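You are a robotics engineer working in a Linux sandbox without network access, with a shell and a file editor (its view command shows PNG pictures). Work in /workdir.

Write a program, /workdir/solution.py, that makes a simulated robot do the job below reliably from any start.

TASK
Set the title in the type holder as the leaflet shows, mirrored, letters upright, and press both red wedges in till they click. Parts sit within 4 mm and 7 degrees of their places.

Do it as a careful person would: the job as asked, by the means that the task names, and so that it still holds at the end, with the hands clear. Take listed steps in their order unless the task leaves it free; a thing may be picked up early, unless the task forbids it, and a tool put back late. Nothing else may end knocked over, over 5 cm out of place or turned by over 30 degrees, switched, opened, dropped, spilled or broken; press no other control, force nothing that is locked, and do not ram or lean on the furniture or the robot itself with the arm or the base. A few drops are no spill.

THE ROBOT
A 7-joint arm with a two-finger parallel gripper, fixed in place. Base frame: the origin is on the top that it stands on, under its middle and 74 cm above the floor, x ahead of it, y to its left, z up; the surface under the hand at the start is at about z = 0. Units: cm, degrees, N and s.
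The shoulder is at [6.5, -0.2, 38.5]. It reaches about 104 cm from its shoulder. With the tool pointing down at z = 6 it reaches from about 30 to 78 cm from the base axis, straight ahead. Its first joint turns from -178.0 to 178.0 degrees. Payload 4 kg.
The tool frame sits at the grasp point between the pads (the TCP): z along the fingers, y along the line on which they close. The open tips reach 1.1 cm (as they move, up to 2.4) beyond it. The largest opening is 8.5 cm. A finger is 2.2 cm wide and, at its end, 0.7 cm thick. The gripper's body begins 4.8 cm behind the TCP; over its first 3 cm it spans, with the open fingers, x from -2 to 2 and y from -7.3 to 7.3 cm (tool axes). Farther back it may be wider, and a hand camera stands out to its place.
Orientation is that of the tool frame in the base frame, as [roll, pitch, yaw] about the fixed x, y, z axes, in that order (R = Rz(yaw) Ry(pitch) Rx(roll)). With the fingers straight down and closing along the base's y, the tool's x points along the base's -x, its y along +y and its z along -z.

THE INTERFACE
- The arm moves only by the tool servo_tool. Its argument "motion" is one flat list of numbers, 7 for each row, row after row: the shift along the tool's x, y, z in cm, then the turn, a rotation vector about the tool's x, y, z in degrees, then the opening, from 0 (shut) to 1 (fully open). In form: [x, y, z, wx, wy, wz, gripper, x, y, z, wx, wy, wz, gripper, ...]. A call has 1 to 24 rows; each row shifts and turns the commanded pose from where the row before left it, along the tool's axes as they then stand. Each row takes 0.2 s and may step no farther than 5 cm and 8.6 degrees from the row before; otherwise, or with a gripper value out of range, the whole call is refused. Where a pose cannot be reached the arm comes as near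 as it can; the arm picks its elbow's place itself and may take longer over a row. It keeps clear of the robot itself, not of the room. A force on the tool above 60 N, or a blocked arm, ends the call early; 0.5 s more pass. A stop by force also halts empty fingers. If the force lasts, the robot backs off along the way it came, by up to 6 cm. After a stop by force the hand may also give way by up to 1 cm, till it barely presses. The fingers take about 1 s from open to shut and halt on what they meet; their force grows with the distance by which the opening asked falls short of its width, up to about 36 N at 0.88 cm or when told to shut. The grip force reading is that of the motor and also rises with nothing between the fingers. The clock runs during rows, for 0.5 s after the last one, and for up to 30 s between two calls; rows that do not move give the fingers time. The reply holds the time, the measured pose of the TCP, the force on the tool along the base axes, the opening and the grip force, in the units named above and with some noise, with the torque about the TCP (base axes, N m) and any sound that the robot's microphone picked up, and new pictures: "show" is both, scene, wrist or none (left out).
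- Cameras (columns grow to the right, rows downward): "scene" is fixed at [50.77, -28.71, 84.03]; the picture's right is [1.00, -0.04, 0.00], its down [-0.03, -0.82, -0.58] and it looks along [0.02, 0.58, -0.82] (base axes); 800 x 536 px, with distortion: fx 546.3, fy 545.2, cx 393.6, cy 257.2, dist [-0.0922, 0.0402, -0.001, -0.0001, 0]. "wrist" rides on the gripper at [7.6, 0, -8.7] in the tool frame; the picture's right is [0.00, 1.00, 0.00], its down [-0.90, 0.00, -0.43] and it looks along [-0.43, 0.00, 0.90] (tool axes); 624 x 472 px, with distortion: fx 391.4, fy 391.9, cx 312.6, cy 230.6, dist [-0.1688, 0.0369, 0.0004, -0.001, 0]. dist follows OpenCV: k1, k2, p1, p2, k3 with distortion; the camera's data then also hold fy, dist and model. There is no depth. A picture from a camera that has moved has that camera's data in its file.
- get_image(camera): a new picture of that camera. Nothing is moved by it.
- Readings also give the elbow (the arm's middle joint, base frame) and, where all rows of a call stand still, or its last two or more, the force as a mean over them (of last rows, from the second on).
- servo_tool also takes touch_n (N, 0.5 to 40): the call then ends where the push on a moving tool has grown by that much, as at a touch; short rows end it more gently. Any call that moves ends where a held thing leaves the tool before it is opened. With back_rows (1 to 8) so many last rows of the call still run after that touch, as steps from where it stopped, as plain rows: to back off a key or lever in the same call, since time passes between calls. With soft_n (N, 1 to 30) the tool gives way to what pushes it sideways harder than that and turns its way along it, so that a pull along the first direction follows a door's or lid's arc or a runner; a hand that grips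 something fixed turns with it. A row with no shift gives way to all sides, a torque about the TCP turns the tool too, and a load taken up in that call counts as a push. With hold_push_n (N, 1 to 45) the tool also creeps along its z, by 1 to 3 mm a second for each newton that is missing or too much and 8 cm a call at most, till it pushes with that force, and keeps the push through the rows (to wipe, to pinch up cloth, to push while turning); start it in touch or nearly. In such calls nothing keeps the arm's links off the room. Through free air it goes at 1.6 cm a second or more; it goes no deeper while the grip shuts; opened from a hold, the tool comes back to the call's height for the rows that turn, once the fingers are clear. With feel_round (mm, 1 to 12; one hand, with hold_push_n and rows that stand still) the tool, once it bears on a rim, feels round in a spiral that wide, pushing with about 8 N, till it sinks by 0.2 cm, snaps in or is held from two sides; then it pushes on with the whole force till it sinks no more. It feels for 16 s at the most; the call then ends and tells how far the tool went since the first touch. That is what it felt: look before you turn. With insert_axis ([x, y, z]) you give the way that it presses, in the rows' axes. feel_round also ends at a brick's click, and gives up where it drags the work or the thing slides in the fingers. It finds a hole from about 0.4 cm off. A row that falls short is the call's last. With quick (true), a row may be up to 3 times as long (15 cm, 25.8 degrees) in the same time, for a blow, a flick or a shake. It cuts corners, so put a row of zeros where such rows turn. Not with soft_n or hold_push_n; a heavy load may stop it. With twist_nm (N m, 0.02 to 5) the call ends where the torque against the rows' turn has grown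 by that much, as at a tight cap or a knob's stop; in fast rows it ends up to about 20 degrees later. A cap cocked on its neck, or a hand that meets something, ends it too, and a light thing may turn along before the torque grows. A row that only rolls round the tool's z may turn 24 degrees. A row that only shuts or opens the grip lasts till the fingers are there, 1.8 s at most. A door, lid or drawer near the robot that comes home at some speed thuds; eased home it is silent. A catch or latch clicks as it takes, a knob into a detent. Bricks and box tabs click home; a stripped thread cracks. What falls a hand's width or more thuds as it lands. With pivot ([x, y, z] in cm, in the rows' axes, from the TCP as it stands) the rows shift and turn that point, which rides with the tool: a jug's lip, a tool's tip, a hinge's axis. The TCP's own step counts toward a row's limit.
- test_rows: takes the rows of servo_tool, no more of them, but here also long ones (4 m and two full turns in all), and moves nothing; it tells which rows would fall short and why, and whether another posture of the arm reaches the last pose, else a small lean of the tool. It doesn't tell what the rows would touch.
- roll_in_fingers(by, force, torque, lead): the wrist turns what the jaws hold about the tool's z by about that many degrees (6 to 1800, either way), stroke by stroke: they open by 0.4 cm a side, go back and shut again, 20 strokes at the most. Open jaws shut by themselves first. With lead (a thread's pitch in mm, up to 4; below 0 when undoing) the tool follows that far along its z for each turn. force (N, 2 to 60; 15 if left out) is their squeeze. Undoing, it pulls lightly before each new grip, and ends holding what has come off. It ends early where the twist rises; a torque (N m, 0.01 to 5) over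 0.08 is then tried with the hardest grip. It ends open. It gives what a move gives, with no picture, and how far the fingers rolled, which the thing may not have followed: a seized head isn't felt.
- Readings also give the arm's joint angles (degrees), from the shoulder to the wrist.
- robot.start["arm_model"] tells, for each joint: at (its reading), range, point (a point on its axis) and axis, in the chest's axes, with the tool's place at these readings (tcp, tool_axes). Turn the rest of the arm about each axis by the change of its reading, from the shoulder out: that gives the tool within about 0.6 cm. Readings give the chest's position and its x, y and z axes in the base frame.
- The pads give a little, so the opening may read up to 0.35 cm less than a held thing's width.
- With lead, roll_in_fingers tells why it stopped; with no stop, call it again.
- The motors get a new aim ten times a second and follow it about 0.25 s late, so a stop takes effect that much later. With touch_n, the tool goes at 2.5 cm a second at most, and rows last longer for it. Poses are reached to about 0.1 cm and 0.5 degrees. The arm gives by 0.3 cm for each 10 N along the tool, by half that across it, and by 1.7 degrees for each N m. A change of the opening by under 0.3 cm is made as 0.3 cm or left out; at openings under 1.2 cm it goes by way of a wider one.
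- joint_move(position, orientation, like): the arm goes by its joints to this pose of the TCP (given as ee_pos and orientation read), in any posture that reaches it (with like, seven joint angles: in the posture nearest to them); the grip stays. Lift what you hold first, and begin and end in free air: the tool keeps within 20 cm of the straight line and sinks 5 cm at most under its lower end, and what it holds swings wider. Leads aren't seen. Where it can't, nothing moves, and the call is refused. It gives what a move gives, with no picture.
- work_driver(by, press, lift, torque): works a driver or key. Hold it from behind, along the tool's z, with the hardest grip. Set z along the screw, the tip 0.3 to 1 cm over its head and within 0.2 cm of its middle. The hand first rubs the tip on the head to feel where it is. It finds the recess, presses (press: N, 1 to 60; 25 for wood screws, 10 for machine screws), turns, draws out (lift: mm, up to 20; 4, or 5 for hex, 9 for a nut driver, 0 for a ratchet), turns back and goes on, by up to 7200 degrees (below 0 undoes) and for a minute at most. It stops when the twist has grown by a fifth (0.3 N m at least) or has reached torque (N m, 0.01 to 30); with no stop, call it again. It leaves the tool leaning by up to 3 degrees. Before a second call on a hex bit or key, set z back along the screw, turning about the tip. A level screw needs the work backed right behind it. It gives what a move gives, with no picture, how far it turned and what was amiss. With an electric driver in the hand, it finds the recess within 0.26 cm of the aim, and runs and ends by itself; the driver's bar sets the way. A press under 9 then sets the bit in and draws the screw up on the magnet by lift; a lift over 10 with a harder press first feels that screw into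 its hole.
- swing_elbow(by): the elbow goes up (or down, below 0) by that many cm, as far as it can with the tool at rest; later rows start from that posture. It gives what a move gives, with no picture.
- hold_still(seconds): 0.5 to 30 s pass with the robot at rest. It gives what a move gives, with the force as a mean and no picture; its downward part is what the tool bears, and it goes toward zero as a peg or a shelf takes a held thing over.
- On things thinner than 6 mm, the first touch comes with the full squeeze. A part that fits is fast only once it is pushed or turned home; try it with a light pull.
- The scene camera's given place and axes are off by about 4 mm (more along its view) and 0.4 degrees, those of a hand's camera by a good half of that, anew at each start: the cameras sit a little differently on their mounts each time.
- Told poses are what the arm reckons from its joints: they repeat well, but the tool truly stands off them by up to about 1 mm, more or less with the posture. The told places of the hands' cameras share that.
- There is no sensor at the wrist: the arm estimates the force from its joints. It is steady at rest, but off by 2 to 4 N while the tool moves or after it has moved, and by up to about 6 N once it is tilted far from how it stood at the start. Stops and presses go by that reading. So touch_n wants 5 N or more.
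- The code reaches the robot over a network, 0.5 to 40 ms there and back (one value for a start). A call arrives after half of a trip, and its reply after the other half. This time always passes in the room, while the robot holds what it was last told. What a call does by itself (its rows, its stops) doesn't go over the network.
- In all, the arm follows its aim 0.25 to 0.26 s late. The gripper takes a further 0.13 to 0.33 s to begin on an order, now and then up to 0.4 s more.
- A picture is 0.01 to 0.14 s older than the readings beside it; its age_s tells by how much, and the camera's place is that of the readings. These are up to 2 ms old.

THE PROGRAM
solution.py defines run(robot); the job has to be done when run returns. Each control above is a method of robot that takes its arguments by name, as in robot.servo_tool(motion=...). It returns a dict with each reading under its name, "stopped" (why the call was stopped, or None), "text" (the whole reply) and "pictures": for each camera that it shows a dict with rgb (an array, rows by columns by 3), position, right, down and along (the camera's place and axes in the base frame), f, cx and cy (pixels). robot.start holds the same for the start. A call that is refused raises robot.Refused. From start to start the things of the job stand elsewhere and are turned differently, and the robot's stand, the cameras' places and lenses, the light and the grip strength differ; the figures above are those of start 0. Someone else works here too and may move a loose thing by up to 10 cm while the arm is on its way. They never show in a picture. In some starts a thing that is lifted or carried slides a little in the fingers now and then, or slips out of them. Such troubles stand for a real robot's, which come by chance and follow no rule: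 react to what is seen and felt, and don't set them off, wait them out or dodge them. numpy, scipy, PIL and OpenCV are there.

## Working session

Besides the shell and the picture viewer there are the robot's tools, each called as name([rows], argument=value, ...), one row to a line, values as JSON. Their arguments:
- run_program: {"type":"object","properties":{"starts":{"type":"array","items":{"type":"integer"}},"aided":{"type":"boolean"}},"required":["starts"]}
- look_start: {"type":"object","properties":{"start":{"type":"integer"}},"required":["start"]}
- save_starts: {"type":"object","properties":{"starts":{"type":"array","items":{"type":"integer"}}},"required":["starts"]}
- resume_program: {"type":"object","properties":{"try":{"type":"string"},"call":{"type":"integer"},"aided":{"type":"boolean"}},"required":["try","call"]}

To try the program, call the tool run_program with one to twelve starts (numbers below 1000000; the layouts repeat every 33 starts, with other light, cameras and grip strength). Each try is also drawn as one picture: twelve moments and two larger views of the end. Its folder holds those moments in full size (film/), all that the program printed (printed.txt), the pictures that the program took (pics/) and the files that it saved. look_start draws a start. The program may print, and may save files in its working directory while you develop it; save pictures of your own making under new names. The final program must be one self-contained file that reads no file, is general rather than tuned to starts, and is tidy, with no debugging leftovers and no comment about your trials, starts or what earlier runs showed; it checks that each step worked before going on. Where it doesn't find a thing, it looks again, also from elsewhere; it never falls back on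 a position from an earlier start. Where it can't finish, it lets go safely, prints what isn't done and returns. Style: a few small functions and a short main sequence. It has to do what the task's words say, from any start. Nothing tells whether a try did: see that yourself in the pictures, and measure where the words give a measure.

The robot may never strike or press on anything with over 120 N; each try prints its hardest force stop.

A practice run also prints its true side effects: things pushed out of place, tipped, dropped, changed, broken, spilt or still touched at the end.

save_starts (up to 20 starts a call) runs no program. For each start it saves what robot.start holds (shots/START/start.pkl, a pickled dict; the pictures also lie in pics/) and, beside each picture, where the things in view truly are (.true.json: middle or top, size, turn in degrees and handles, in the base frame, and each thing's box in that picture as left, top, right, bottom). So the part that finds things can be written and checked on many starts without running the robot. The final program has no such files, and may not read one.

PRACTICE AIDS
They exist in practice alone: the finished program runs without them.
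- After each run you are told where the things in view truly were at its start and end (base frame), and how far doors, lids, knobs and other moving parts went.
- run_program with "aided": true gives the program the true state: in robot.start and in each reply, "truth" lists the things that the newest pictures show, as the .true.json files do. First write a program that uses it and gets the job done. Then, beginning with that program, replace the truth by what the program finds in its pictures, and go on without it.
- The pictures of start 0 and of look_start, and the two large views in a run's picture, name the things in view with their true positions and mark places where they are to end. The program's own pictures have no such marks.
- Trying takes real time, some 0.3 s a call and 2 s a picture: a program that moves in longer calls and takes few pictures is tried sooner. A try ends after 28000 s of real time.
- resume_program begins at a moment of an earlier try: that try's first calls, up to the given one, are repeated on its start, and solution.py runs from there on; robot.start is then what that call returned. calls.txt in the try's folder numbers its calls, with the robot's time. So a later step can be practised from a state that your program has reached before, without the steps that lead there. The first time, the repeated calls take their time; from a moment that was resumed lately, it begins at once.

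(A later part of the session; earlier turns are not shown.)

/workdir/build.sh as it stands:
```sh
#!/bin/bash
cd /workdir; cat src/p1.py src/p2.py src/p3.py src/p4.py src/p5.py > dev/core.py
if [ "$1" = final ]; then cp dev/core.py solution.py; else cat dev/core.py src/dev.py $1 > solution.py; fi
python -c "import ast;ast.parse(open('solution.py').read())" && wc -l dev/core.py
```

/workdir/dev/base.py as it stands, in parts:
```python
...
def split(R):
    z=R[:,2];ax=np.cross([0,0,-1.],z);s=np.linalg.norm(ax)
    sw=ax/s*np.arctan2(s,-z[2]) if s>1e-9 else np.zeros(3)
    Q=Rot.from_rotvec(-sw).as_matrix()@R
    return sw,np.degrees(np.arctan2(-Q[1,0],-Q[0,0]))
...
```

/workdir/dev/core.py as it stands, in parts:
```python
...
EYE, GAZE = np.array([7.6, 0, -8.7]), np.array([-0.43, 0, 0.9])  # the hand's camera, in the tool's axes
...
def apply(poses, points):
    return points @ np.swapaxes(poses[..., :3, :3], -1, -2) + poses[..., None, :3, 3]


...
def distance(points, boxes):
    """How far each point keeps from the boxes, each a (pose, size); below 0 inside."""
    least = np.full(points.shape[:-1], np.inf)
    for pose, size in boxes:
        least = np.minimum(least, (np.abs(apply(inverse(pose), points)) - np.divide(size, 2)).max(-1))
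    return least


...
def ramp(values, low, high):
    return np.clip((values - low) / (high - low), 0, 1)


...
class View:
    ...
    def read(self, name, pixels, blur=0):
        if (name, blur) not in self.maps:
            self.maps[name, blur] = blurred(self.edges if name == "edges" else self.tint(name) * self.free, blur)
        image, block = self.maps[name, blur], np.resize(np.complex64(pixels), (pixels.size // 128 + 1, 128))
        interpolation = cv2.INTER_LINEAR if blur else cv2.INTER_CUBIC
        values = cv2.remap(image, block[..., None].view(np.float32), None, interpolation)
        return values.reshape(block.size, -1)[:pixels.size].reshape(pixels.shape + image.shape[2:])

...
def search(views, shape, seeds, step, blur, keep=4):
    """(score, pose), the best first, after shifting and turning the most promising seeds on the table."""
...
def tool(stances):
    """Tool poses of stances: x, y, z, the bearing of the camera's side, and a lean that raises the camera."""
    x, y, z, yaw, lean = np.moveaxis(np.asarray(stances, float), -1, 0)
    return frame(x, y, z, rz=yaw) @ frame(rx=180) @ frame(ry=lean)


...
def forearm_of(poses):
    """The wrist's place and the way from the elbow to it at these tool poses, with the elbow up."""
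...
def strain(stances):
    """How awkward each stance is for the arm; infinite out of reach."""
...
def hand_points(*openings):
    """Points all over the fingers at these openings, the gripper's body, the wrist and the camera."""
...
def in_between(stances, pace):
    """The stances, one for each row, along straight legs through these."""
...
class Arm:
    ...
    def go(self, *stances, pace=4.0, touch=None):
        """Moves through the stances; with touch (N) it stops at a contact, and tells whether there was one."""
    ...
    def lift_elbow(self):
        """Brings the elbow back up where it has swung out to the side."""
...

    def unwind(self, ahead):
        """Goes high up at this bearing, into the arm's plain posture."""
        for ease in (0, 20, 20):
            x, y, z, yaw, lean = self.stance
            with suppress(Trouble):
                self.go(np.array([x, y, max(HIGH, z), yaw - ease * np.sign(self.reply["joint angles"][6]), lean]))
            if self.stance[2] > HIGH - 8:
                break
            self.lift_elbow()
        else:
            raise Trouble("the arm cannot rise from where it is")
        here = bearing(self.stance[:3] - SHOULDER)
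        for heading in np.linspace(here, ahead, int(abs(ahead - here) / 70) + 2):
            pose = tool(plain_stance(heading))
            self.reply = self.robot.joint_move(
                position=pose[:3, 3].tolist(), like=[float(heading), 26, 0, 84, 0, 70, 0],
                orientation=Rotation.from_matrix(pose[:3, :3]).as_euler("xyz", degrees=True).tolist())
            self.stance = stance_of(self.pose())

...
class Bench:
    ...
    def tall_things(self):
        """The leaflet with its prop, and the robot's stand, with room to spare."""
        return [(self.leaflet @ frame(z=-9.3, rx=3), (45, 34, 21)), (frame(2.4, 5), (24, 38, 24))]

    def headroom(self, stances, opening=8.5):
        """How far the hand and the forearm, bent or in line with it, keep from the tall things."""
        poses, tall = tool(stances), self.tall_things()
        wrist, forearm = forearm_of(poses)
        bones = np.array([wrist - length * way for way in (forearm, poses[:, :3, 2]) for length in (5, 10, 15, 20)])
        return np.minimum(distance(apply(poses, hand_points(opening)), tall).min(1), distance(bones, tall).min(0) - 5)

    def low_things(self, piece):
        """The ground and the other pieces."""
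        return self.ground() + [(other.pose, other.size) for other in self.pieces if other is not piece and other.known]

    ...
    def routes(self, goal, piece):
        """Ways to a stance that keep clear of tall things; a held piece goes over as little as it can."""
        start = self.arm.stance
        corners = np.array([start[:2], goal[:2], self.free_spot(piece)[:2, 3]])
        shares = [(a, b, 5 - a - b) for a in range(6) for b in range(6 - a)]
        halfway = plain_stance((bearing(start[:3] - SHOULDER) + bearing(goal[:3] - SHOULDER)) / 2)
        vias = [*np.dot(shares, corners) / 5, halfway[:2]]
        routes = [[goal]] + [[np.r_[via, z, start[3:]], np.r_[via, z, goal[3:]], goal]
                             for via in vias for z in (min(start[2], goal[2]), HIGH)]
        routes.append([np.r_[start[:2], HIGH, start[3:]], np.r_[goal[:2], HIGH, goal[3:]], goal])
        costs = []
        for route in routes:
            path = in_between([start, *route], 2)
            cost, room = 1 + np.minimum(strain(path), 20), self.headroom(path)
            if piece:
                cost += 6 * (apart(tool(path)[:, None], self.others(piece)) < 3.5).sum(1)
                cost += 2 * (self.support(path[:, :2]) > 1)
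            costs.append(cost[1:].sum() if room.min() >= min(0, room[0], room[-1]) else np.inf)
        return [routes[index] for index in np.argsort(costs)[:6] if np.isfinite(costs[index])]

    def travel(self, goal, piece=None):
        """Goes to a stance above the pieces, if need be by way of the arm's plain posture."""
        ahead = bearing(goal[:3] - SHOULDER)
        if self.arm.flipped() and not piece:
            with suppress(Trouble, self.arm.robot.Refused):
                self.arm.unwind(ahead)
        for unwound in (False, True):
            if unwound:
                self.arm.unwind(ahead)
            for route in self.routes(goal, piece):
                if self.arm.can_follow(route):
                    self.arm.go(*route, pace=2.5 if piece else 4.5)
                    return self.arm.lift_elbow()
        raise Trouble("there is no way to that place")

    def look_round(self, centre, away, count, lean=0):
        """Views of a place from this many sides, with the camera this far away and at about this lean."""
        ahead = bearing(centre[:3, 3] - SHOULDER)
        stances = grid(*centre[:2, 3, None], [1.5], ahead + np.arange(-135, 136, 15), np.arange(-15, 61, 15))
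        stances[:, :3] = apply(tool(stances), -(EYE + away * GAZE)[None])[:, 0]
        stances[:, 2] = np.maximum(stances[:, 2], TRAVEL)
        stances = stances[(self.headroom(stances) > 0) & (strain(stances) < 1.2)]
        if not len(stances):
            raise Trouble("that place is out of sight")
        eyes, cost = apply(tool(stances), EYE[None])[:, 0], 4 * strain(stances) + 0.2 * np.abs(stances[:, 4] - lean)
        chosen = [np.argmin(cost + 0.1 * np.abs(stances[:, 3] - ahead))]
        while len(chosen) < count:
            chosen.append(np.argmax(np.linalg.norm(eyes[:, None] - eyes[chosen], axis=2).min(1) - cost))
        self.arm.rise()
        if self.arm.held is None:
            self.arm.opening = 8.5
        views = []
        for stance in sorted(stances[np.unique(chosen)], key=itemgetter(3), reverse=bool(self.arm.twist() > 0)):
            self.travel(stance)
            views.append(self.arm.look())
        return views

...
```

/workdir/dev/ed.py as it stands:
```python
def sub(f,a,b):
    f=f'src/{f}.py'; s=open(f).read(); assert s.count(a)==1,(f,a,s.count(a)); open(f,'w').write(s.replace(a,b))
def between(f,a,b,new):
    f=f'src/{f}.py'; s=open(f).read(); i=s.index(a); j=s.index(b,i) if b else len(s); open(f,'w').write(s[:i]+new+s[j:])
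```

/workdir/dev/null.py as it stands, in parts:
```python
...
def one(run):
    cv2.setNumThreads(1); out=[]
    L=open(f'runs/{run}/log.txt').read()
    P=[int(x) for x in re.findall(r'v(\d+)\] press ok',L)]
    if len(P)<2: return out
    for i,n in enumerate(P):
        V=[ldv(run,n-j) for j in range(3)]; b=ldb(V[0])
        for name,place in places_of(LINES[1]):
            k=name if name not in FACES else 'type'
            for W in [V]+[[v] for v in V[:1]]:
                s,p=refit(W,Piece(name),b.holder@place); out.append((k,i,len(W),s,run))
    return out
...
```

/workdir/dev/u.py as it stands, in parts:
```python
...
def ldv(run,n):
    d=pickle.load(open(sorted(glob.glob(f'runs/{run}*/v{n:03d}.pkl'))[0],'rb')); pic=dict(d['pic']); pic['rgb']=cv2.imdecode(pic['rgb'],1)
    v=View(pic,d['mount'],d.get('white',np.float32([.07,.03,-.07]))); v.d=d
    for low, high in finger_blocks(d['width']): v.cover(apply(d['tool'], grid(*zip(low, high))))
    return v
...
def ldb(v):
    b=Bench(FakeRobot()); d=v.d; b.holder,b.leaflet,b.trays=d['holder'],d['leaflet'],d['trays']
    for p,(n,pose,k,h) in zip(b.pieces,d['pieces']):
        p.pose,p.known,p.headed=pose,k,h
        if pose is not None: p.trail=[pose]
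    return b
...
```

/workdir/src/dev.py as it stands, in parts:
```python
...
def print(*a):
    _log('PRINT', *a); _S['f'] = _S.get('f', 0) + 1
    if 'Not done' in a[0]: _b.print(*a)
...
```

```bash
cd /workdir && cat src/p1.py
```

```text
"""Sets MINUTES / 2026 in the type holder, as the leaflet shows, and locks each line with a wedge.

Lengths are in cm, angles in degrees, poses are 4 x 4 matrices in the base frame.
A piece's own axes: x along the line, y towards the top of its letter, z towards its face.
"""
from collections import namedtuple
from contextlib import suppress
from functools import cache, cached_property
from itertools import product
from operator import itemgetter

import cv2
import numpy as np
from scipy.spatial.transform import Rotation

# The mirrored faces: width of the type, then the outlines of its glyph in 0.1 mm.
FACES = {
    "M": (2.2, "-97,75 -97,-75 -60,-75 -58,32 -15,-75 15,-75 58,32 60,-75 97,-75 97,75 43,75 0,-31 -43,75"),
    "I": (1.0, "-20,75 -20,-75 20,-75 20,75"),
    "N": (1.8, "80,75 35,75 -42,-33 -42,75 -80,75 -80,-75 -35,-75 42,33 42,-75 80,-75"),
    "U": (1.7, "-72,75 -72,-26 -64,-49 -42,-68 0,-75 42,-68 64,-49 72,-26 72,75 36,75 36,-22 25,-42 0,-48 "
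               "-25,-42 -36,-22 -36,75"),
    "T": (1.6, "-69,75 -69,49 -18,49 -18,-75 18,-75 18,49 69,49 69,75"),
    "E": (1.5, "-58,75 -58,49 26,49 26,13 -51,13 -51,-13 26,-13 26,-49 -61,-49 -61,-75 61,-75 61,75"),
    "S": (1.4, "-20,73 -42,62 -51,38 -25,33 -7,50 16,49 22,30 10,20 -39,4 -54,-18 -52,-47 -32,-69 -5,-75 "
               "26,-72 47,-57 55,-33 29,-29 18,-45 -7,-49 -25,-40 -23,-21 41,4 51,26 45,56 23,73"),
    "R": (1.9, "-34,75 -66,62 -81,36 -73,6 -44,-15 -86,-75 -43,-75 -2,-19 42,-19 42,-75 83,-75 83,75",
               "-40,30 -26,46 42,48 42,8 -28,9"),
    "2": (1.2, "-25,72 -44,52 -44,18 13,-48 -48,-48 -48,-75 48,-75 46,-44 -11,17 -15,40 0,50 14,41 19,29 "
               "47,32 38,60 14,75"),
    "0": (1.4, "0,75 -34,67 -54,40 -59,0 -54,-40 -34,-67 0,-75 34,-67 54,-40 59,0 54,40 34,67",
               "0,51 17,42 23,10 20,-37 0,-51 -17,-42 -23,-10 -20,37"),
    "6": (1.5, "-15,76 -45,65 -58,40 -25,36 -11,48 10,46 27,12 -6,23 -42,17 -62,-8 -61,-42 -36,-68 -2,-76 "
               "38,-66 61,-34 62,20 48,54 22,73", "-4,-2 17,-6 24,-26 10,-47 -14,-46 -26,-28 -21,-10"),
    "5": (1.1, "-35,75 -35,51 13,51 14,21 -12,25 -34,10 -42,-18 -35,-56 -10,-75 20,-71 37,-56 42,-34 19,-33 "
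               "2,-50 -14,-36 -13,-9 2,0 19,-9 40,-8 36,75"),
}
LINES = ((2.7, [*"MINUTES", "wedge"]), (-2.3, ["spacer", *"2026", "spacer", "wedge"]))
SPARES = "R5"
SLOT_END, SLOT_HALF_WIDTH, SLOT_FLOOR, HOLDER_TOP = 6.475, 0.97, 1.4, 2.4
TRAY_FLOOR, TRAY_RIM = 0.5, 1.4
SHOULDER, UPPER_ARM, FOREARM, HAND, FINGERTIP = np.array([6, 0, 38.5]), 42.1, 31.4, 31.0, 2.38
EYE, GAZE = np.array([7.6, 0, -8.7]), np.array([-0.43, 0, 0.9])  # the hand's camera, in the tool's axes
TRAVEL, HIGH = 9.8, 36  # heights of the grasp point that clear the pieces, and the leaflet
RANDOM = np.random.default_rng(0)
inverse, best = np.linalg.inv, itemgetter(0)


# held: the piece in the tool's axes; hand: the tool in the piece's; widths: the least and most that it may measure.
Grasp = namedtuple("Grasp", "held hand opening widths goal")


class Trouble(Exception):
    """A step did not go as planned."""


class GiveUp(Exception):
    """The job cannot be finished."""


# ---------------------------------------------------------------- geometry

def frame(x=0, y=0, z=0, rx=0, ry=0, rz=0):
    """The pose (or stack of poses) with this shift and rotation vector."""
    values = np.stack(np.broadcast_arrays(x, y, z, rx, ry, rz), -1).astype(float)
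    flat = values.reshape(-1, 6)
    poses = np.tile(np.eye(4), (len(flat), 1, 1))
    poses[:, :3, 3] = flat[:, :3]
    poses[:, :3, :3] = Rotation.from_rotvec(flat[:, 3:], degrees=True).as_matrix()
    return poses.reshape(values.shape[:-1] + (4, 4))


def apply(poses, points):
    return points @ np.swapaxes(poses[..., :3, :3], -1, -2) + poses[..., None, :3, 3]


def grid(*axes):
    return np.stack(np.meshgrid(*axes, indexing="ij"), -1).reshape(-1, len(axes))


def wrap(angle):
    return (angle + 180) % 360 - 180


def bearing(vector):
    return np.degrees(np.arctan2(vector[1], vector[0]))


def apart(a, b):
    """Distance on the table between the origins of two poses."""
    return np.linalg.norm(a[..., :2, 3] - b[..., :2, 3], axis=-1)


def spots(centre, radius, step):
    offsets = grid(*[np.arange(-radius, radius + step / 2, step)] * 2)
    return offsets[np.hypot(*offsets.T) <= radius] + centre[:2, 3]


def turned(places, z, yaws, stand=np.eye(4)):
    """Poses at each of these places with each of these yaws."""
    return (frame(places[:, :1], places[:, 1:], np.reshape(z, (-1, 1)), rz=yaws) @ stand).reshape(-1, 4, 4)


def distance(points, boxes):
    """How far each point keeps from the boxes, each a (pose, size); below 0 inside."""
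    least = np.full(points.shape[:-1], np.inf)
    for pose, size in boxes:
        least = np.minimum(least, (np.abs(apply(inverse(pose), points)) - np.divide(size, 2)).max(-1))
    return least


def clearance(points, boxes):
    """How far each point keeps from the boxes and from the table."""
    return np.minimum(points[..., 2], distance(points, boxes))


def rectangle(x, y, half_x, half_y):
    return np.array([[-1, -1], [1, -1], [1, 1], [-1, 1]]) * [half_x, half_y] + [x, y]


def climb(score, spread, rounds=12, tries=120):
    """The step of about this spread that scores best, found by sampling ever more narrowly."""
    mean, shape = np.zeros(len(spread)), np.diag(np.square(spread, dtype=float))
    for _ in range(rounds):
        steps = RANDOM.multivariate_normal(mean, shape, tries, method="eigh")
        good = steps[np.argsort(score(steps))[-tries // 8:]] - mean
        mean, shape = mean + good.mean(0), 0.25 * shape + 0.75 * good.T @ good / len(good)
    return mean


class Shape:
    """A box of one tint, with outlines on its top face, cut into short edges for matching."""

    def __init__(self, size, tint, outlines=(), step=0.5):
        self.size, self.tint, self.vivid = np.array(size, float), tint, 0.15 if tint == "metal" else 1
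        self.corners = grid(*[(-half, half) for half in self.size / 2])
        sides = [(a, b, np.diag(np.sign(a))[a == b]) for a, b in product(self.corners, repeat=2)
                 if (a == b).sum() == 2 and (a <= b).all()]
        for outline in outlines:
            points = np.c_[outline, np.full(len(outline), size[2] / 2)]
            sides += [(a, b, [[0, 0, 1]] * 2) for a, b in zip(points, np.roll(points, 1, 0))]
        edges = []
        for a, b, normals in sides:
            cuts = np.linspace(a, b, int(np.linalg.norm(b - a) / step) + 2)
            edges += [(start, end, *normals) for start, end in zip(cuts, cuts[1:])]
        edges = np.array(edges, np.float32)
        self.ends, self.normals = edges[:, :2], edges[:, 2:].swapaxes(0, 1)


HOLDER = Shape((17, 12, HOLDER_TOP), "grey", [rectangle(0, 5.4, 6, 0.35)] +
               [rectangle(0, y, SLOT_END, SLOT_HALF_WIDTH) for y, _ in LINES], 0.9)
LEAFLET = Shape((42, 30.6, 0.02), "paper", [rectangle(0, -1.2, 20, 4.5), rectangle(0, -1.2, 6.7, 13.4)], 3)


# ---------------------------------------------------------------- pictures

def ramp(values, low, high):
    return np.clip((values - low) / (high - low), 0, 1)


def blurred(image, sigma):
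    return cv2.GaussianBlur(image, (0, 0), sigma) if sigma else image


class View:
    """A picture, the camera that took it, and maps of its edges and tints."""

    def __init__(self, picture, mount=np.eye(4), white=None):
        self.picture, self.maps = picture, {}
        self.told = frame(*picture["position"])
        axes = np.transpose([picture["right"], picture["down"], picture["along"]])
        self.told[:3, :3] = Rotation.from_matrix(axes).as_matrix()
        self.pose = self.told @ mount
        logs = np.log(blurred(picture["rgb"].astype(np.float32), 0.7) + 8)
        self.white = np.median(logs[logs.min(2) >= np.percentile(logs.min(2), 85)], 0) if white is None else white
        self.logs = logs - (self.white - self.white.mean())
        self.free = np.ones(self.logs.shape[:2], np.float32)

    def cover(self, points):
        """Leaves out the part of the picture that a solid with these corners hides."""
        pixels = self.pixels(points)
        cv2.fillConvexPoly(self.free, cv2.convexHull(np.int32(np.c_[pixels.real, pixels.imag])), 0)

    def pixels(self, points, poses=np.eye(4)):
        """Where these points of a thing at these poses show, as column + 1j * row."""
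        lens = self.picture
        local = apply((inverse(self.pose) @ poses).astype(np.float32), np.float32(points))
        depth = np.maximum(local[..., 2], 1)
        x, y = local[..., 0] / depth, local[..., 1] / depth
        k1, k2, p1, p2, k3 = map(float, lens["dist"])
        r2 = np.minimum(x * x + y * y, 1.5)
        gain = 1 + r2 * (k1 + r2 * (k2 + r2 * k3)) + 2 * (p1 * y + p2 * x)
        return (lens["cx"] + lens["f"] * (x * gain + p2 * r2)) + 1j * (lens["cy"] + lens["fy"] * (y * gain + p1 * r2))

    def scale(self, pose):
        """Pixels to the cm at this pose."""
        return self.picture["f"] / np.linalg.norm((self.pose - pose)[:3, 3])

    def read(self, name, pixels, blur=0):
        if (name, blur) not in self.maps:
            self.maps[name, blur] = blurred(self.edges if name == "edges" else self.tint(name) * self.free, blur)
        image, block = self.maps[name, blur], np.resize(np.complex64(pixels), (pixels.size // 128 + 1, 128))
        interpolation = cv2.INTER_LINEAR if blur else cv2.INTER_CUBIC
        values = cv2.remap(image, block[..., None].view(np.float32), None, interpolation)
        return values.reshape(block.size, -1)[:pixels.size].reshape(pixels.shape + image.shape[2:])

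    @cached_property
    def edges(self):
        """The gradient with its angle doubled, evened out so that faint edges count too."""
        across, down = (cv2.Sobel(self.logs, -1, *order, scale=1 / 8) for order in ((1, 0), (0, 1)))
        field = np.dstack([(across ** 2 - down ** 2).sum(2), 2 * (across * down).sum(2)])
        level = blurred((across ** 2 + down ** 2).sum(2), 2.5)
        return field * (self.free / (2.5 * level + 0.0015))[..., None]

    def tint(self, name):
        red, green, blue = np.moveaxis(blurred(self.logs, 0.8), 2, 0)
        cool, olive, light = blue - red, green - (red + blue) / 2, green - np.median(green)
        if name == "free":
            return np.ones_like(green)
        if name == "detail":
            return np.hypot(*np.moveaxis(self.edges, 2, 0))
        if name == "light":
            return np.exp(self.logs[..., :2].mean(2))
        if name == "blue":
            return ramp(cool, 0.25, 0.5)
        if name == "red":
            return ramp(-olive, 0.18, 0.33) * ramp(-cool, 0.15, 0.45)
        if name == "brass":
            return ramp(olive, 0.09, 0.19)
        if name == "paper":
            return ramp(light, 0.1, 0.4) * ramp(cool, -0.45, -0.25)
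        if name == "metal":
            not_tray = np.maximum(ramp(-cool, -0.75, -0.55), ramp(light, 0.3, 0.6))
            return ramp(cool, -0.15, 0.03) * not_tray * ramp(light, -0.7, -0.3)
        return ramp(cool, -0.2, 0) * ramp(-cool, -0.65, -0.45)  # grey


def match(views, shape, poses, blur=0, tinted=1):
    """How well the shape at each of these poses fits the edges and tints in the views."""
    if len(poses) > 3000:
        return np.concatenate([match(views, shape, part, blur, tinted) for part in np.array_split(poses, 2)])
    total = in_sight = 0
    for view in views:
        ends = view.pixels(shape.ends.reshape(-1, 3), poses)
        middle, way = (ends[:, 1::2] + ends[:, ::2]) / 2, ends[:, 1::2] - ends[:, ::2] + 1e-6
        eye = np.float32((inverse(poses) @ view.pose)[:, :3, 3])
        first, second = (eye @ normals.T > (normals * shape.ends[:, 0]).sum(1) for normals in shape.normals)
        length, rim = np.abs(way) * (first | second) + 1e-6, np.abs(way) * (first ^ second) + 1e-6
        field, doubled = view.read("edges", middle, blur), way / way.conj()
        along = -(field[..., 0] * doubled.real + field[..., 1] * doubled.imag) * np.hypot(1, 0.8 * blur)
        total += np.average(along, 1, length)
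        in_sight += np.average(view.read("free", middle, 0.7), 1, length)
        if tinted:
            centre = view.pixels(np.zeros((1, 3)), poses)
            core, inner, outer = (view.read(shape.tint, centre + (middle - centre) * scale, blur)
                                  for scale in (0.45, 0.85, 1.2))
            total += tinted * shape.vivid * np.average((core + inner) / 2 - outer, 1, rim)
    return total / np.maximum(in_sight, 0.45 * len(views))


def adjust(score, pose, spread, **effort):
    """The best scoring pose near this one; spread is along and about the base axes."""
    def moved(steps):
        poses = frame(*steps.T)
        poses[..., :3, :3] = poses[..., :3, :3] @ pose[:3, :3]
        poses[..., :3, 3] += pose[:3, 3]
        return poses
    return moved(climb(lambda steps: score(moved(steps)), spread, **effort))


def remeasure(views, shape, pose, stages, doubt):
    """The pose at which a big thing's edges fit best; doubt is the price of shifting it by a cm."""
    old, reach = pose, np.linalg.norm(shape.size[:2]) / 2
    for blur, spread in stages:
        pose = adjust(lambda poses: match(views, shape, poses, blur, 0) - doubt * apart(poses, old) ** 2,
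                      pose, spread * np.array([1, 1, 0, 0, 0, 60 / reach]), rounds=9)
    return pose


def search(views, shape, seeds, step, blur, keep=4):
    """(score, pose), the best first, after shifting and turning the most promising seeds on the table."""
    scores, found = match(views, shape, seeds, blur), []
    reach = np.linalg.norm(shape.size[:2]) / 2
    spread = np.array([step, step, 0, 0, 0, np.degrees(step / reach)]) / 2
    for _ in range(keep):
        pose = seeds[scores.argmax()]
        scores[np.abs(apply(seeds, shape.corners) - apply(pose, shape.corners)).max((1, 2)) < 2.5 * step] = -9
        pose = adjust(lambda poses: match(views, shape, poses, blur / 2), pose, spread, rounds=6)
        pose = adjust(lambda poses: match(views, shape, poses, 0.7), pose, spread / 3, rounds=6)
        found.append((match(views, shape, pose[None], 0.7)[0], pose))
    return sorted(found, key=best, reverse=True)


def find_trays(views, centre, reach):
    """The blue tray floors within reach of the centre, as (pose, size), the largest first."""
    steps = np.arange(-reach, reach, 0.2)
    points = grid(steps + centre[0, 3], steps + centre[1, 3], [TRAY_FLOOR])
    blue = np.max([view.read("blue", view.pixels(points).reshape(len(steps), -1)) for view in views], 0)
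    blue = cv2.morphologyEx(np.uint8(blue > 0.5), cv2.MORPH_CLOSE, np.ones((15, 15)))
    trays = []
    for contour in cv2.findContours(blue, cv2.RETR_EXTERNAL, cv2.CHAIN_APPROX_SIMPLE)[0]:
        (x, y), size, yaw = cv2.minAreaRect(np.float32(points[contour[:, 0] @ [1, len(steps)], :2]))
        if 11 < min(size) and max(size) < 26:
            trays.append((frame(x, y, rz=yaw), np.array(size)))
    return sorted(trays, key=lambda tray: -tray[1].prod())


def striped(views, pose):
    """How much more colour a holder at this pose shows along its stripe than along the opposite edge."""
    points = grid((-5.4, 5.4), np.arange(-5, 6), [HOLDER_TOP / 2])
    plain, stripe = np.mean([view.read("grey", view.pixels(points, pose)).reshape(2, -1) for view in views], (0, 2))
    return plain - stripe


def find_holder(views, centre, radius):
    """(score, pose) of the holder; its stripe and slots tell which way round it is."""
    blur = 0.35 * views[0].scale(centre)
    pose = search(views, HOLDER, turned(spots(centre, radius, 1), HOLDER_TOP / 2, np.arange(0, 180, 6)), 1, blur)[0][1]
    both_ways = [pose @ frame(0, shift, rz=turn) for turn in (0, 180) for shift in (-0.4, 0, 0.4)]
    fits = [search(views, HOLDER, pose[None], 0.5, blur / 2, 1)[0] for pose in both_ways]
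    return max(fits, key=lambda fit: fit[0] + 0.3 * striped(views, fit[1]))


def printed(views, poses):
    """The share of its nine pictures that show dark on paper, for a leaflet at each of these poses."""
    points = grid((-13.4, 0, 13.4), (-10.8, -1.8, 7.2), [0]) + grid((0, -5.7, 5.7), [0], [0])[:, None]
    shares = []
    for view in views:
        middle, left, right = (view.read("light", view.pixels(each, poses), 2) for each in points)
        shares.append(((middle > 1) & (np.maximum(left, right) > 1.2 * middle)).mean(-1))
    return np.max(shares, 0)


def find_leaflet(views, holder, trays):
    """(score, pose) of the leaflet, which leans back on either side of the row of trays and faces it."""
    yaws = bearing((trays[0][0] - trays[1][0])[:, 3]) + grid((0, 180), range(-30, 31, 5)).sum(1)
    seeds = turned(spots(holder, 45, 1.5), 13.2, yaws, frame(rx=60))
    beside, _, ahead = (inverse(seeds) @ holder)[:, :3, 3].T
    seeds = seeds[(np.abs(beside) < 21) & (ahead > 8)]
    fits = search(views, LEAFLET, seeds[np.argsort(-printed(views, seeds))[:1500]], 2, 3, 8)
    return max(((score * printed(views, pose), pose) for score, pose in fits), key=best)


def find_red_spots(views, holder):
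    """Places round the holder where something small and red lies, the nearest first."""
    places, found = spots(holder, 55, 0.5), []
    red = np.max([view.read("red", view.pixels(np.c_[places, np.ones(len(places))]), 2) for view in views], 0)
    while red.max() > 0.4 and len(found) < 6:
        near = np.hypot(*(places - places[red.argmax()]).T) < 3
        if red[near].mean() < 0.6:
            found.append(frame(*places[red.argmax()]))
        red[near] = 0
    return sorted(found, key=lambda spot: apart(spot, holder))


def calibrate(views, holder):
    """How the hand camera sits off its told place, and the holder's pose, from views all round it."""
    values, units = np.zeros(9), np.array([1, 1, 1, 2, 2, 2, 1, 1, 3])

    def score(steps, blur):
        mounts, holders = frame(*steps[:, :6].T), holder @ frame(*steps[:, 6:8].T, rz=steps[:, 8])
        fits = [match([view], HOLDER, view.pose @ inverse(view.told @ mounts) @ holders, blur, 0) for view in views]
        return np.mean(fits, 0) - 0.002 * np.square(steps[:, :6]).sum(1)

    for blur, spread in ((5, 0.3), (2.5, 0.15), (1, 0.06), (0, 0.03)):
        values = values + climb(lambda steps: score(values + steps, blur), spread * units, 20, 200)
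    return score(values[None], 0.7)[0], frame(*values[:6]), holder @ frame(*values[6:8], rz=values[8])
```

View /workdir/start0/pics/000_scene.png

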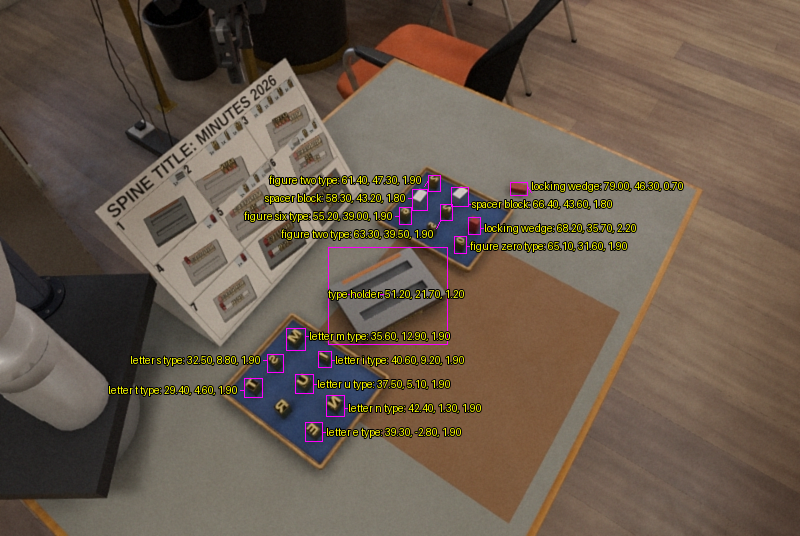

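```bash
cd /workdir && cat solution.py; sed -n 508,518p runs/030_start264/calls.txt | cut -c1-300; sed -n 750,760p runs/030_start270/calls.txt | cut -c1-300; cat dev/u.py; ls runs | tail -3; ls runs | grep -v "^0[0-3]" | head
```

```text
import numpy as np
def run(robot):
    r = robot.start
    print(r.get("text", "")[:900])
    robot.get_image(camera="scene")
508 870.3 s servo_tool
509 871.5 s servo_tool
510 871.6 s test_rows
511 874.6 s servo_tool
512 877.3 s servo_tool
513 878.4 s servo_tool
514 879.5 s servo_tool
515 880.5 s servo_tool
516 881.8 s servo_tool
517 882.1 s test_rows
518 884.6 s servo_tool
750 1235.7 s servo_tool
751 1237.0 s servo_tool
752 1238.0 s servo_tool
753 1239.5 s servo_tool
754 1239.7 s test_rows
755 1245.0 s servo_tool
756 1247.7 s servo_tool
757 1247.8 s test_rows
758 1253.2 s servo_tool
759 1253.9 s servo_tool
760 1254.0 s test_rows
import sys,time,pickle,json,glob
np.set_printoptions(suppress=True,linewidth=200,precision=2)
FIX0=frame(0.335,-0.002,-0.263,0.143,-0.467,0.096)
def draw(im,v,shape,pose,col):
    e=v.pixels(shape.ends.reshape(-1,3),pose).reshape(-1,2)
    eye=(inverse(pose)@v.pose)[:3,3]
    vis=((eye-shape.ends[:,:1])*shape.normals.swapaxes(0,1)).sum(2).max(1)>0
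    for a,b in e[vis]: cv2.line(im,(int(a.real*8),int(a.imag*8)),(int(b.real*8),int(b.imag*8)),col,1,cv2.LINE_AA,3)
def ortho(v,pose,w,h,s):
    x,y=np.meshgrid((np.arange(int(w*s))+.5)/s-w/2,h/2-(np.arange(int(h*s))+.5)/s)
    p=v.pixels(np.stack([x,y,0*x],-1).reshape(-1,3),pose).reshape(x.shape)
    return cv2.remap(v.picture['rgb'],np.float32(p.real),np.float32(p.imag),cv2.INTER_CUBIC)
def ldpng(png):
    c=json.load(open(png[:-4]+'.json')); c['rgb']=cv2.imread(png)[:,:,::-1].copy(); return c
def ld(run,n): return pickle.load(open(f'runs/{run}/{n}.pkl','rb'))
def save(ims,n,name='dev/m.png',f=1):
    ims=list(ims)
    while len(ims)%n: ims.append(ims[0]*0)
    im=np.vstack([np.hstack(ims[i:i+n]) for i in range(0,len(ims),n)])
    if f!=1: im=cv2.resize(im,None,fx=f,fy=f,interpolation=cv2.INTER_AREA if f<1 else cv2.INTER_CUBIC)
    cv2.imwrite(name,np.clip(im,0,255).astype(np.uint8)[:,:,::-1])
def ldv(run,n):
    d=pickle.load(open(sorted(glob.glob(f'runs/{run}*/v{n:03d}.pkl'))[0],'rb')); pic=dict(d['pic']); pic['rgb']=cv2.imdecode(pic['rgb'],1)
    v=View(pic,d['mount'],d.get('white',np.float32([.07,.03,-.07]))); v.d=d
    for low, high in finger_blocks(d['width']): v.cover(apply(d['tool'], grid(*zip(low, high))))
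    return v
class FakeRobot:
    start={'ee_pos':[40,0,30],'orientation':[180,0,0],'joint angles':[0]*7}
def ldb(v):
    b=Bench(FakeRobot()); d=v.d; b.holder,b.leaflet,b.trays=d['holder'],d['leaflet'],d['trays']
    for p,(n,pose,k,h) in zip(b.pieces,d['pieces']):
        p.pose,p.known,p.headed=pose,k,h
        if pose is not None: p.trail=[pose]
    return b
def ps(p): return 'None' if p is None else '(%.2f %.2f %.2f y%.0f up%s)' % (*p[:3, 3], bearing(p[:, 0]), np.round(p[2, :3], 2).tolist() if p[2, 2] < .999 else '')
030_start286
030_start287
030_start289
```

resume_program(try="030_start270", call=756)

```text
start 270: the program ran to its end; ended at 1248 s after 1 calls; force stops 0; side effects: none; picture: runs/031_start270/film.png
truly, at the start (base frame, cm): type holder middle [52.4, 10.4, 1.2], turned 31.0 degrees; letter m type middle [38.9, 3.4, 1.9], turned 39.0 degrees; letter i type middle [42.7, -1.6, 1.9], turned 42.0 degrees; letter n type middle [42.3, -9.6, 1.9], turned 39.0 degrees; letter u type middle [38.6, -4.7, 1.9], turned 40.0 degrees; letter t type middle [30.7, -3.0, 1.9], turned 42.0 degrees; letter e type middle [38.2, -12.8, 1.9], turned 33.0 degrees; letter s type middle [34.8, 0.2, 1.9], turned 33.0 degrees; spacer block middle [68.9, 26.4, 1.8], turned 40.0 degrees; figure two type middle [73.0, 29.5, 1.9], turned 42.0 degrees; figure zero type middle [72.3, 13.4, 1.9], turned 40.0 degrees; figure two type middle [72.7, 21.4, 1.9], turned 39.0 degrees; figure six type middle [64.8, 23.2, 1.9], turned 31.0 degrees; spacer block middle [76.8, 24.6, 1.8], turned 31.0 degrees; locking wedge middle [76.5, 16.5, 2.2], turned 37.0 degrees; locking wedge middle [89.9, 19.3, 0.7], turned -35.0 degrees
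truly, at the end (base frame, cm): type holder middle [52.4, 10.4, 1.2], turned 31.0 degrees; letter m type middle [55.7, 15.4, 2.8], turned 31.0 degrees; letter i type middle [54.3, 14.5, 2.8], turned 31.0 degrees; letter n type middle [53.1, 13.8, 2.8], turned 31.0 degrees; spacer block middle [57.9, 10.9, 2.7], turned 31.0 degrees; locking wedge middle [97.5, 13.2, 0.9], turned 105.0 degrees; figure five type middle [68.6, 18.3, 1.9], turned 33.0 degrees; figure type tray middle [72.7, 21.4, 0.7], turned 37.0 degrees; letter type tray middle [38.6, -4.7, 0.7], turned 37.0 degrees; spine title leaflet middle [38.3, 26.6, 13.3], turned 34.0 degrees; letter r type middle [34.4, -7.9, 1.9], turned 31.0 degrees
clock: 1247.7
ee_pos: [74.66, 3.61, 11.73]
orientation: [-175.6, -59.1, -25.0]
wrist_force: [0.5, 0.2, 0.9]
wrist_torque: [-0.07, -0.02, 0.19]
grip_width: 8.48
grip_force: 0.1
joint angles: [57.8, 92.6, 74.6, 104.1, 31.4, -30.2, -119.6]
elbow: [29.23, 34.99, 36.0]
joints allow a turn about the tool's z of: [280.0, -340.0]
the forearm leant on something, up to 51 N
chest position: [0.0, -0.01, 38.47]
chest axes: [[1.0, 0.0, 0.0], [0.0, 1.0, 0.0], [0.0, 0.0, 1.0]]
hardest press of base, trunk or arm so far: 46 N
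stops so far: 1
stopped in row 5: the arm was blocked (forearm on something outside); the commanded pose is now the measured one
```

resume_program(try="030_start264", call=512)

```text
start 264: the program ran to its end; ended at 877 s after 1 calls; force stops 0; side effects: gild key0 is still touched; picture: runs/032_start264/film.png
truly, at the start (base frame, cm): type holder middle [51.2, 21.7, 1.2], turned 29.0 degrees; letter m type middle [35.6, 12.9, 1.9], turned 55.0 degrees; letter i type middle [40.6, 9.2, 1.9], turned 58.0 degrees; letter n type middle [42.4, 1.3, 1.9], turned 55.0 degrees; letter u type middle [37.5, 5.1, 1.9], turned 56.0 degrees; letter t type middle [29.4, 4.6, 1.9], turned 58.0 degrees; letter e type middle [39.3, -2.8, 1.9], turned 49.0 degrees; letter s type middle [32.5, 8.8, 1.9], turned 49.0 degrees; spacer block middle [58.3, 43.2, 1.8], turned 56.0 degrees; figure two type middle [61.4, 47.3, 1.9], turned 58.0 degrees; figure zero type middle [65.1, 31.6, 1.9], turned 56.0 degrees; figure two type middle [63.3, 39.5, 1.9], turned 55.0 degrees; figure six type middle [55.2, 39.0, 1.9], turned 47.0 degrees; spacer block middle [66.4, 43.6, 1.8], turned 47.0 degrees; locking wedge middle [68.2, 35.7, 2.2], turned 53.0 degrees; locking wedge middle [79.0, 46.3, 0.7], turned -16.0 degrees
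truly, at the end (base frame, cm): type holder middle [51.2, 21.7, 1.2], turned 29.0 degrees; letter m type middle [54.5, 26.7, 2.8], turned 29.0 degrees; letter i type middle [53.2, 25.9, 2.8], turned 29.0 degrees; letter n type middle [51.9, 25.2, 2.8], turned 29.0 degrees; letter u type middle [50.3, 24.4, 2.8], turned 29.0 degrees; letter t type middle [48.9, 23.5, 2.8], turned 29.0 degrees; letter e type middle [47.6, 22.8, 2.8], turned 29.0 degrees; letter s type middle [46.3, 22.1, 2.8], turned 29.0 degrees; spacer block middle [58.3, 43.2, 1.8], turned 56.0 degrees; figure two type middle [61.4, 47.3, 1.9], turned 58.0 degrees; figure zero type middle [65.1, 31.6, 1.9], turned 56.0 degrees; figure two type middle [63.3, 39.5, 1.9], turned 55.0 degrees; figure six type middle [55.2, 39.0, 1.9], turned 47.0 degrees; spacer block middle [66.4, 43.6, 1.8], turned 47.0 degrees; locking wedge middle [59.5, -1.1, 1.7], turned 44.0 degrees; locking wedge middle [79.0, 46.3, 0.7], turned -16.0 degrees
clock: 877.3
ee_pos: [58.96, -1.71, 5.1]
orientation: [-179.8, 0.2, 43.7]
wrist_force: [-2.7, -0.5, 5.0]
wrist_torque: [0.27, -0.12, 0.04]
grip_width: 1.81
grip_force: 33.0
joint angles: [-12.5, 58.4, -18.0, 88.0, 25.3, 38.0, 26.0]
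elbow: [40.82, -8.3, 60.71]
joints allow a turn about the tool's z of: [270.0, -180.0]
chest position: [0.01, -0.01, 38.49]
chest axes: [[1.0, 0.0, 0.0001], [0.0, 1.0, 0.0], [-0.0001, 0.0, 1.0]]
hardest press of base, trunk or arm so far: 49 N
```

```bash
cd /workdir && ls runs/031_start270/pics | tail -3; grep -c swing runs/030_*/calls.txt
```

```text
812_scene.json
812_scene.png
runs/030_start264/calls.txt:16
runs/030_start265/calls.txt:7
runs/030_start266/calls.txt:26
runs/030_start267/calls.txt:18
runs/030_start268/calls.txt:4
runs/030_start270/calls.txt:14
runs/030_start272/calls.txt:16
runs/030_start277/calls.txt:12
runs/030_start279/calls.txt:18
runs/030_start286/calls.txt:8
runs/030_start287/calls.txt:21
runs/030_start289/calls.txt:26
```

View /workdir/runs/031_start270/pics/812_scene.png

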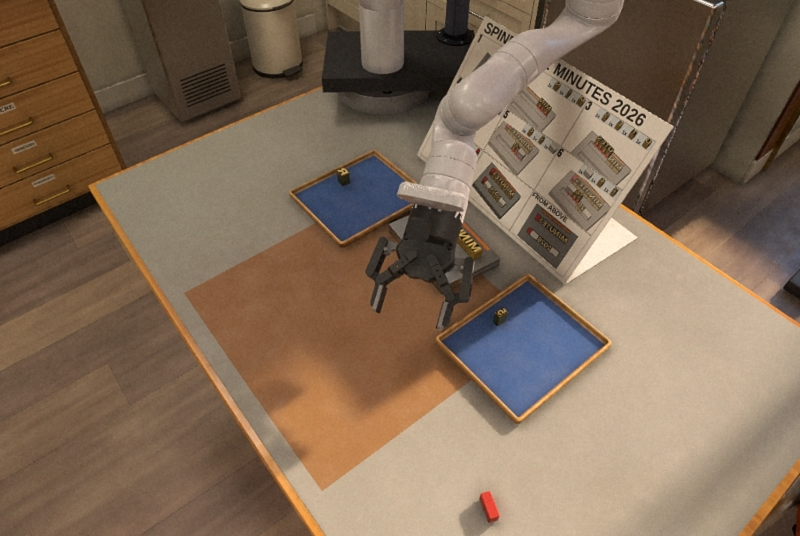

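```bash
cd /workdir && grep -H END runs/028*/log.txt runs/030*/log.txt | sed 's/runs\///; s/\/log.txt//' | cut -c1-200; cat dev/ed.py
```

```text
028_start210:[ 789 v89] END real 1965s [] unwinds 1 lowest elbow 39.3
028_start214:[1170 v114] END real 2750s [] unwinds 4 lowest elbow 33.61
028_start216:[ 927 v90] END real 2313s [] unwinds 2 lowest elbow 35.7
028_start224:[ 954 v97] END real 2338s [] unwinds 2 lowest elbow 33.31
028_start229:[ 921 v90] END real 2240s [] unwinds 3 lowest elbow 38.89
028_start242:[ 711 v74] END real 1789s [] unwinds 1 lowest elbow 46.3
028_start248:[ 773 v84] END real 2018s [] unwinds 1 lowest elbow 40.1
028_start255:[ 873 v96] END real 2131s [] unwinds 1 lowest elbow 40.7
028_start271:[1016 v110] END real 2438s [] unwinds 3 lowest elbow 35.49
028_start282:[1242 v129] END real 2911s [] unwinds 2 lowest elbow 33.7
028_start294:[ 703 v77] END real 1848s [] unwinds 1 lowest elbow 38.11
028_start64:[1052 v103] END real 2617s [] unwinds 6 lowest elbow 24.61
030_start264:[1971 v209] END real 4221s [' press of base, trunk or arm so far: 49 N'] unwinds 1 lowest elbow 32.3
030_start265:[1193 v122] END real 2675s [] unwinds 2 lowest elbow 33.78
030_start266:[1945 v192] END real 4045s [] unwinds 3 lowest elbow 33.39
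030_start267:[1579 v157] END real 3423s [] unwinds 3 lowest elbow 28.01
030_start268:[1076 v117] END real 2481s [] unwinds 3 lowest elbow 33.59
030_start270:[1451 v156] END real 3121s [' press of base, trunk or arm so far: 46 N\nstops so far: 1'] unwinds 1 lowest elbow 28.1
030_start272:[1735 v178] END real 3682s [] unwinds 4 lowest elbow 38.11
030_start277:[1731 v183] END real 3594s [] unwinds 6 lowest elbow 32.6
030_start279:[1654 v169] END real 3493s [] unwinds 7 lowest elbow 36.7
030_start286:[1135 v119] END real 2567s [' press of base, trunk or arm so far: 33 N'] unwinds 1 lowest elbow 33.92
030_start287:[1704 v171] END real 3589s [] unwinds 4 lowest elbow 30.3
030_start289:[1991 v204] END real 4117s [] unwinds 3 lowest elbow 30.19
def sub(f,a,b):
    f=f'src/{f}.py'; s=open(f).read(); assert s.count(a)==1,(f,a,s.count(a)); open(f,'w').write(s.replace(a,b))
def between(f,a,b,new):
    f=f'src/{f}.py'; s=open(f).read(); i=s.index(a); j=s.index(b,i) if b else len(s); open(f,'w').write(s[:i]+new+s[j:])
```

```bash
cd /workdir && cp -r src dev/src_bak_031 && python - <<'E'
exec(open('dev/ed.py').read())
sub('p3','''    def unwind(self, ahead):''','''    def follow(self, route, pace):
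        """Goes along a route leg by leg and keeps the elbow up; a leaning hand swings it out sooner."""
        path = in_between([self.stance, *route], pace)
        for leg in np.array_split(path, len(path) // (6 if path[:, 4].max() > 20 else 14) + 1):
            self.go(*leg, pace=pace)
            self.lift_elbow()

    def unwind(self, ahead):''')
sub('p4','''                    self.arm.go(*route, pace=2.5 if piece else 4.5)
                    return self.arm.lift_elbow()
''','''                    return self.arm.follow(route, 2.5 if piece else 4.5)
''')
between('p4','    def headroom(','    def low_things','''    def elbow_room(self, stances):
        """How far the forearm, bent or in line with the hand, keeps from the tall things."""
        poses = tool(stances)
        wrist, forearm = forearm_of(poses)
        bones = np.array([wrist - length * way for way in (forearm, poses[:, :3, 2]) for length in (5, 10, 15, 20)])
        return distance(bones, self.tall_things()).min(0) - 5

    def headroom(self, stances, opening=8.5):
        """How far the hand and the forearm keep from the tall things."""
        hand = distance(apply(tool(stances), hand_points(opening)), self.tall_things()).min(1)
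        return np.minimum(hand, self.elbow_room(stances))

    def unease(self, stances):
        """The arm's strain, and more where the forearm has little room to swing."""
        return strain(stances) + 2 * ramp(-self.elbow_room(stances), -8, 0)

''')
sub('p4','1 + np.minimum(strain(path), 20), self.headroom(path)','1 + np.minimum(self.unease(path), 20), self.headroom(path)')
sub('p4','''        eyes, cost = apply(tool(stances), EYE[None])[:, 0], 4 * strain(stances) + 0.2 * np.abs(stances[:, 4] - lean)
''','''        eyes = apply(tool(stances), EYE[None])[:, 0]
        cost = 4 * self.unease(stances) + 0.2 * np.abs(stances[:, 4] - lean)
''')
E
./build.sh
cat > dev/er.py <<'E'
exec(open('dev/core.py').read());exec(open('dev/u.py').read())
import re,os
for d in sorted(glob.glob(f'runs/{sys.argv[1]}*')):
    run=d[5:]; N=len(glob.glob(f'runs/{run}/v*.pkl')); b=ldb(ldv(run,N)); out=[]
    for l in open(d+'/log.txt'):
        m=re.search(r'plan_grasp (\S+) .*\] \[([^\]]*)\] -> \[([^\]]*)\]',l)
        if m:
            S=np.array([[float(x) for x in m[i].split()] for i in (2,3)]); r=b.elbow_room(S); out.append((r.min(),m[1],S[r.argmin()]))
    print(run,' | '.join('%.1f %s %s'%(r,n,s.astype(int)) for r,n,s in sorted(out,key=best)[:2]))
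E
python dev/er.py 028; python dev/er.py 030
```

```text
1322 dev/core.py
028_start210 0.6 wedge [ 49  28   3 -13  60] | 7.2 M [ 28  42   5 161 -30]
028_start214 5.1 wedge [ 86  19   3 -29  40] | 11.4 wedge [ 58 -10   3  35  60]
028_start216 17.7 wedge [53 25  3 28 30] | 18.2 T [ 23  11   4  64 -30]
028_start224 17.0 wedge [ 47  34   3 128 -30] | 17.2 wedge [48 32  3 38 30]
028_start229 10.1 0 [ 23  -4   4 -94  50] | 10.1 0 [ 23  -5   4 -96  50]
028_start242 10.6 T [ 54   3   5 151 -30] | 19.9 S [ 33  -2   4  28 -10]
028_start248 8.1 M [ 44  19   5 136 -30] | 12.9 U [ 48  15   5 136 -30]
028_start255 15.7 E [48 23  5 56 40] | 22.0 T [ 18  35   4 186   0]
028_start271 16.5 T [ 46 -20   5 136 -30] | 18.4 S [ 48 -22   5 136 -30]
028_start282 9.4 wedge [ 66  53   3 -13  40] | 9.4 wedge [ 66  53   3 -13  40]
028_start294 9.9 T [ 46 -20   5  97 -30] | 12.3 S [ 46 -23   5  97 -30]
028_start64 4.0 wedge [14 42  3 33 60] | 10.1 0 [ 23  -4   4 -95  50]
030_start264 14.1 2 [ 53  24   5 113 -30] | 16.5 wedge [59 -1  3 -1 40]
030_start265 10.9 2 [58 -9  3 36 60] | 11.1 N [59 -9  3 36 61]
030_start266 1.6 T [ 49  -2   5 -55  40] | 9.2 wedge [ 69   5   3 122 -30]
030_start267 8.2 2 [ 42  28   5 170 -30] | 12.3 wedge [57  6  3 54 59]
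030_start268 17.2 wedge [ 49 -32   3 -37  30] | 17.7 T [ 23 -12   4  11 -30]
030_start270 11.9 I [ 55 -19   3  26  60] | 14.9 wedge [ 56 -18   3 -20  40]
030_start272 3.8 T [46 21  5 -3 40] | 11.4 spacer [58  1  3 47 60]
030_start277 -0.3 S [ 57  -3   3 -50  60] | -0.3 wedge [ 57  -3   3 -50  60]
030_start279 7.0 wedge [  50  -23    3 -120   60] | 7.2 M [ 44   0   5 135 -30]
030_start286 1.9 N [ 58  -4   3 -52  60] | 10.9 T [57 -8  4 38 60]
030_start287 0.6 spacer [ 51  25   3 -18  60] | 0.6 spacer [ 51  25   3 -18  60]
030_start289 1.7 T [ 51   1   5 -39  40] | 11.9 S [ 54  -2   5 141 -30]
```

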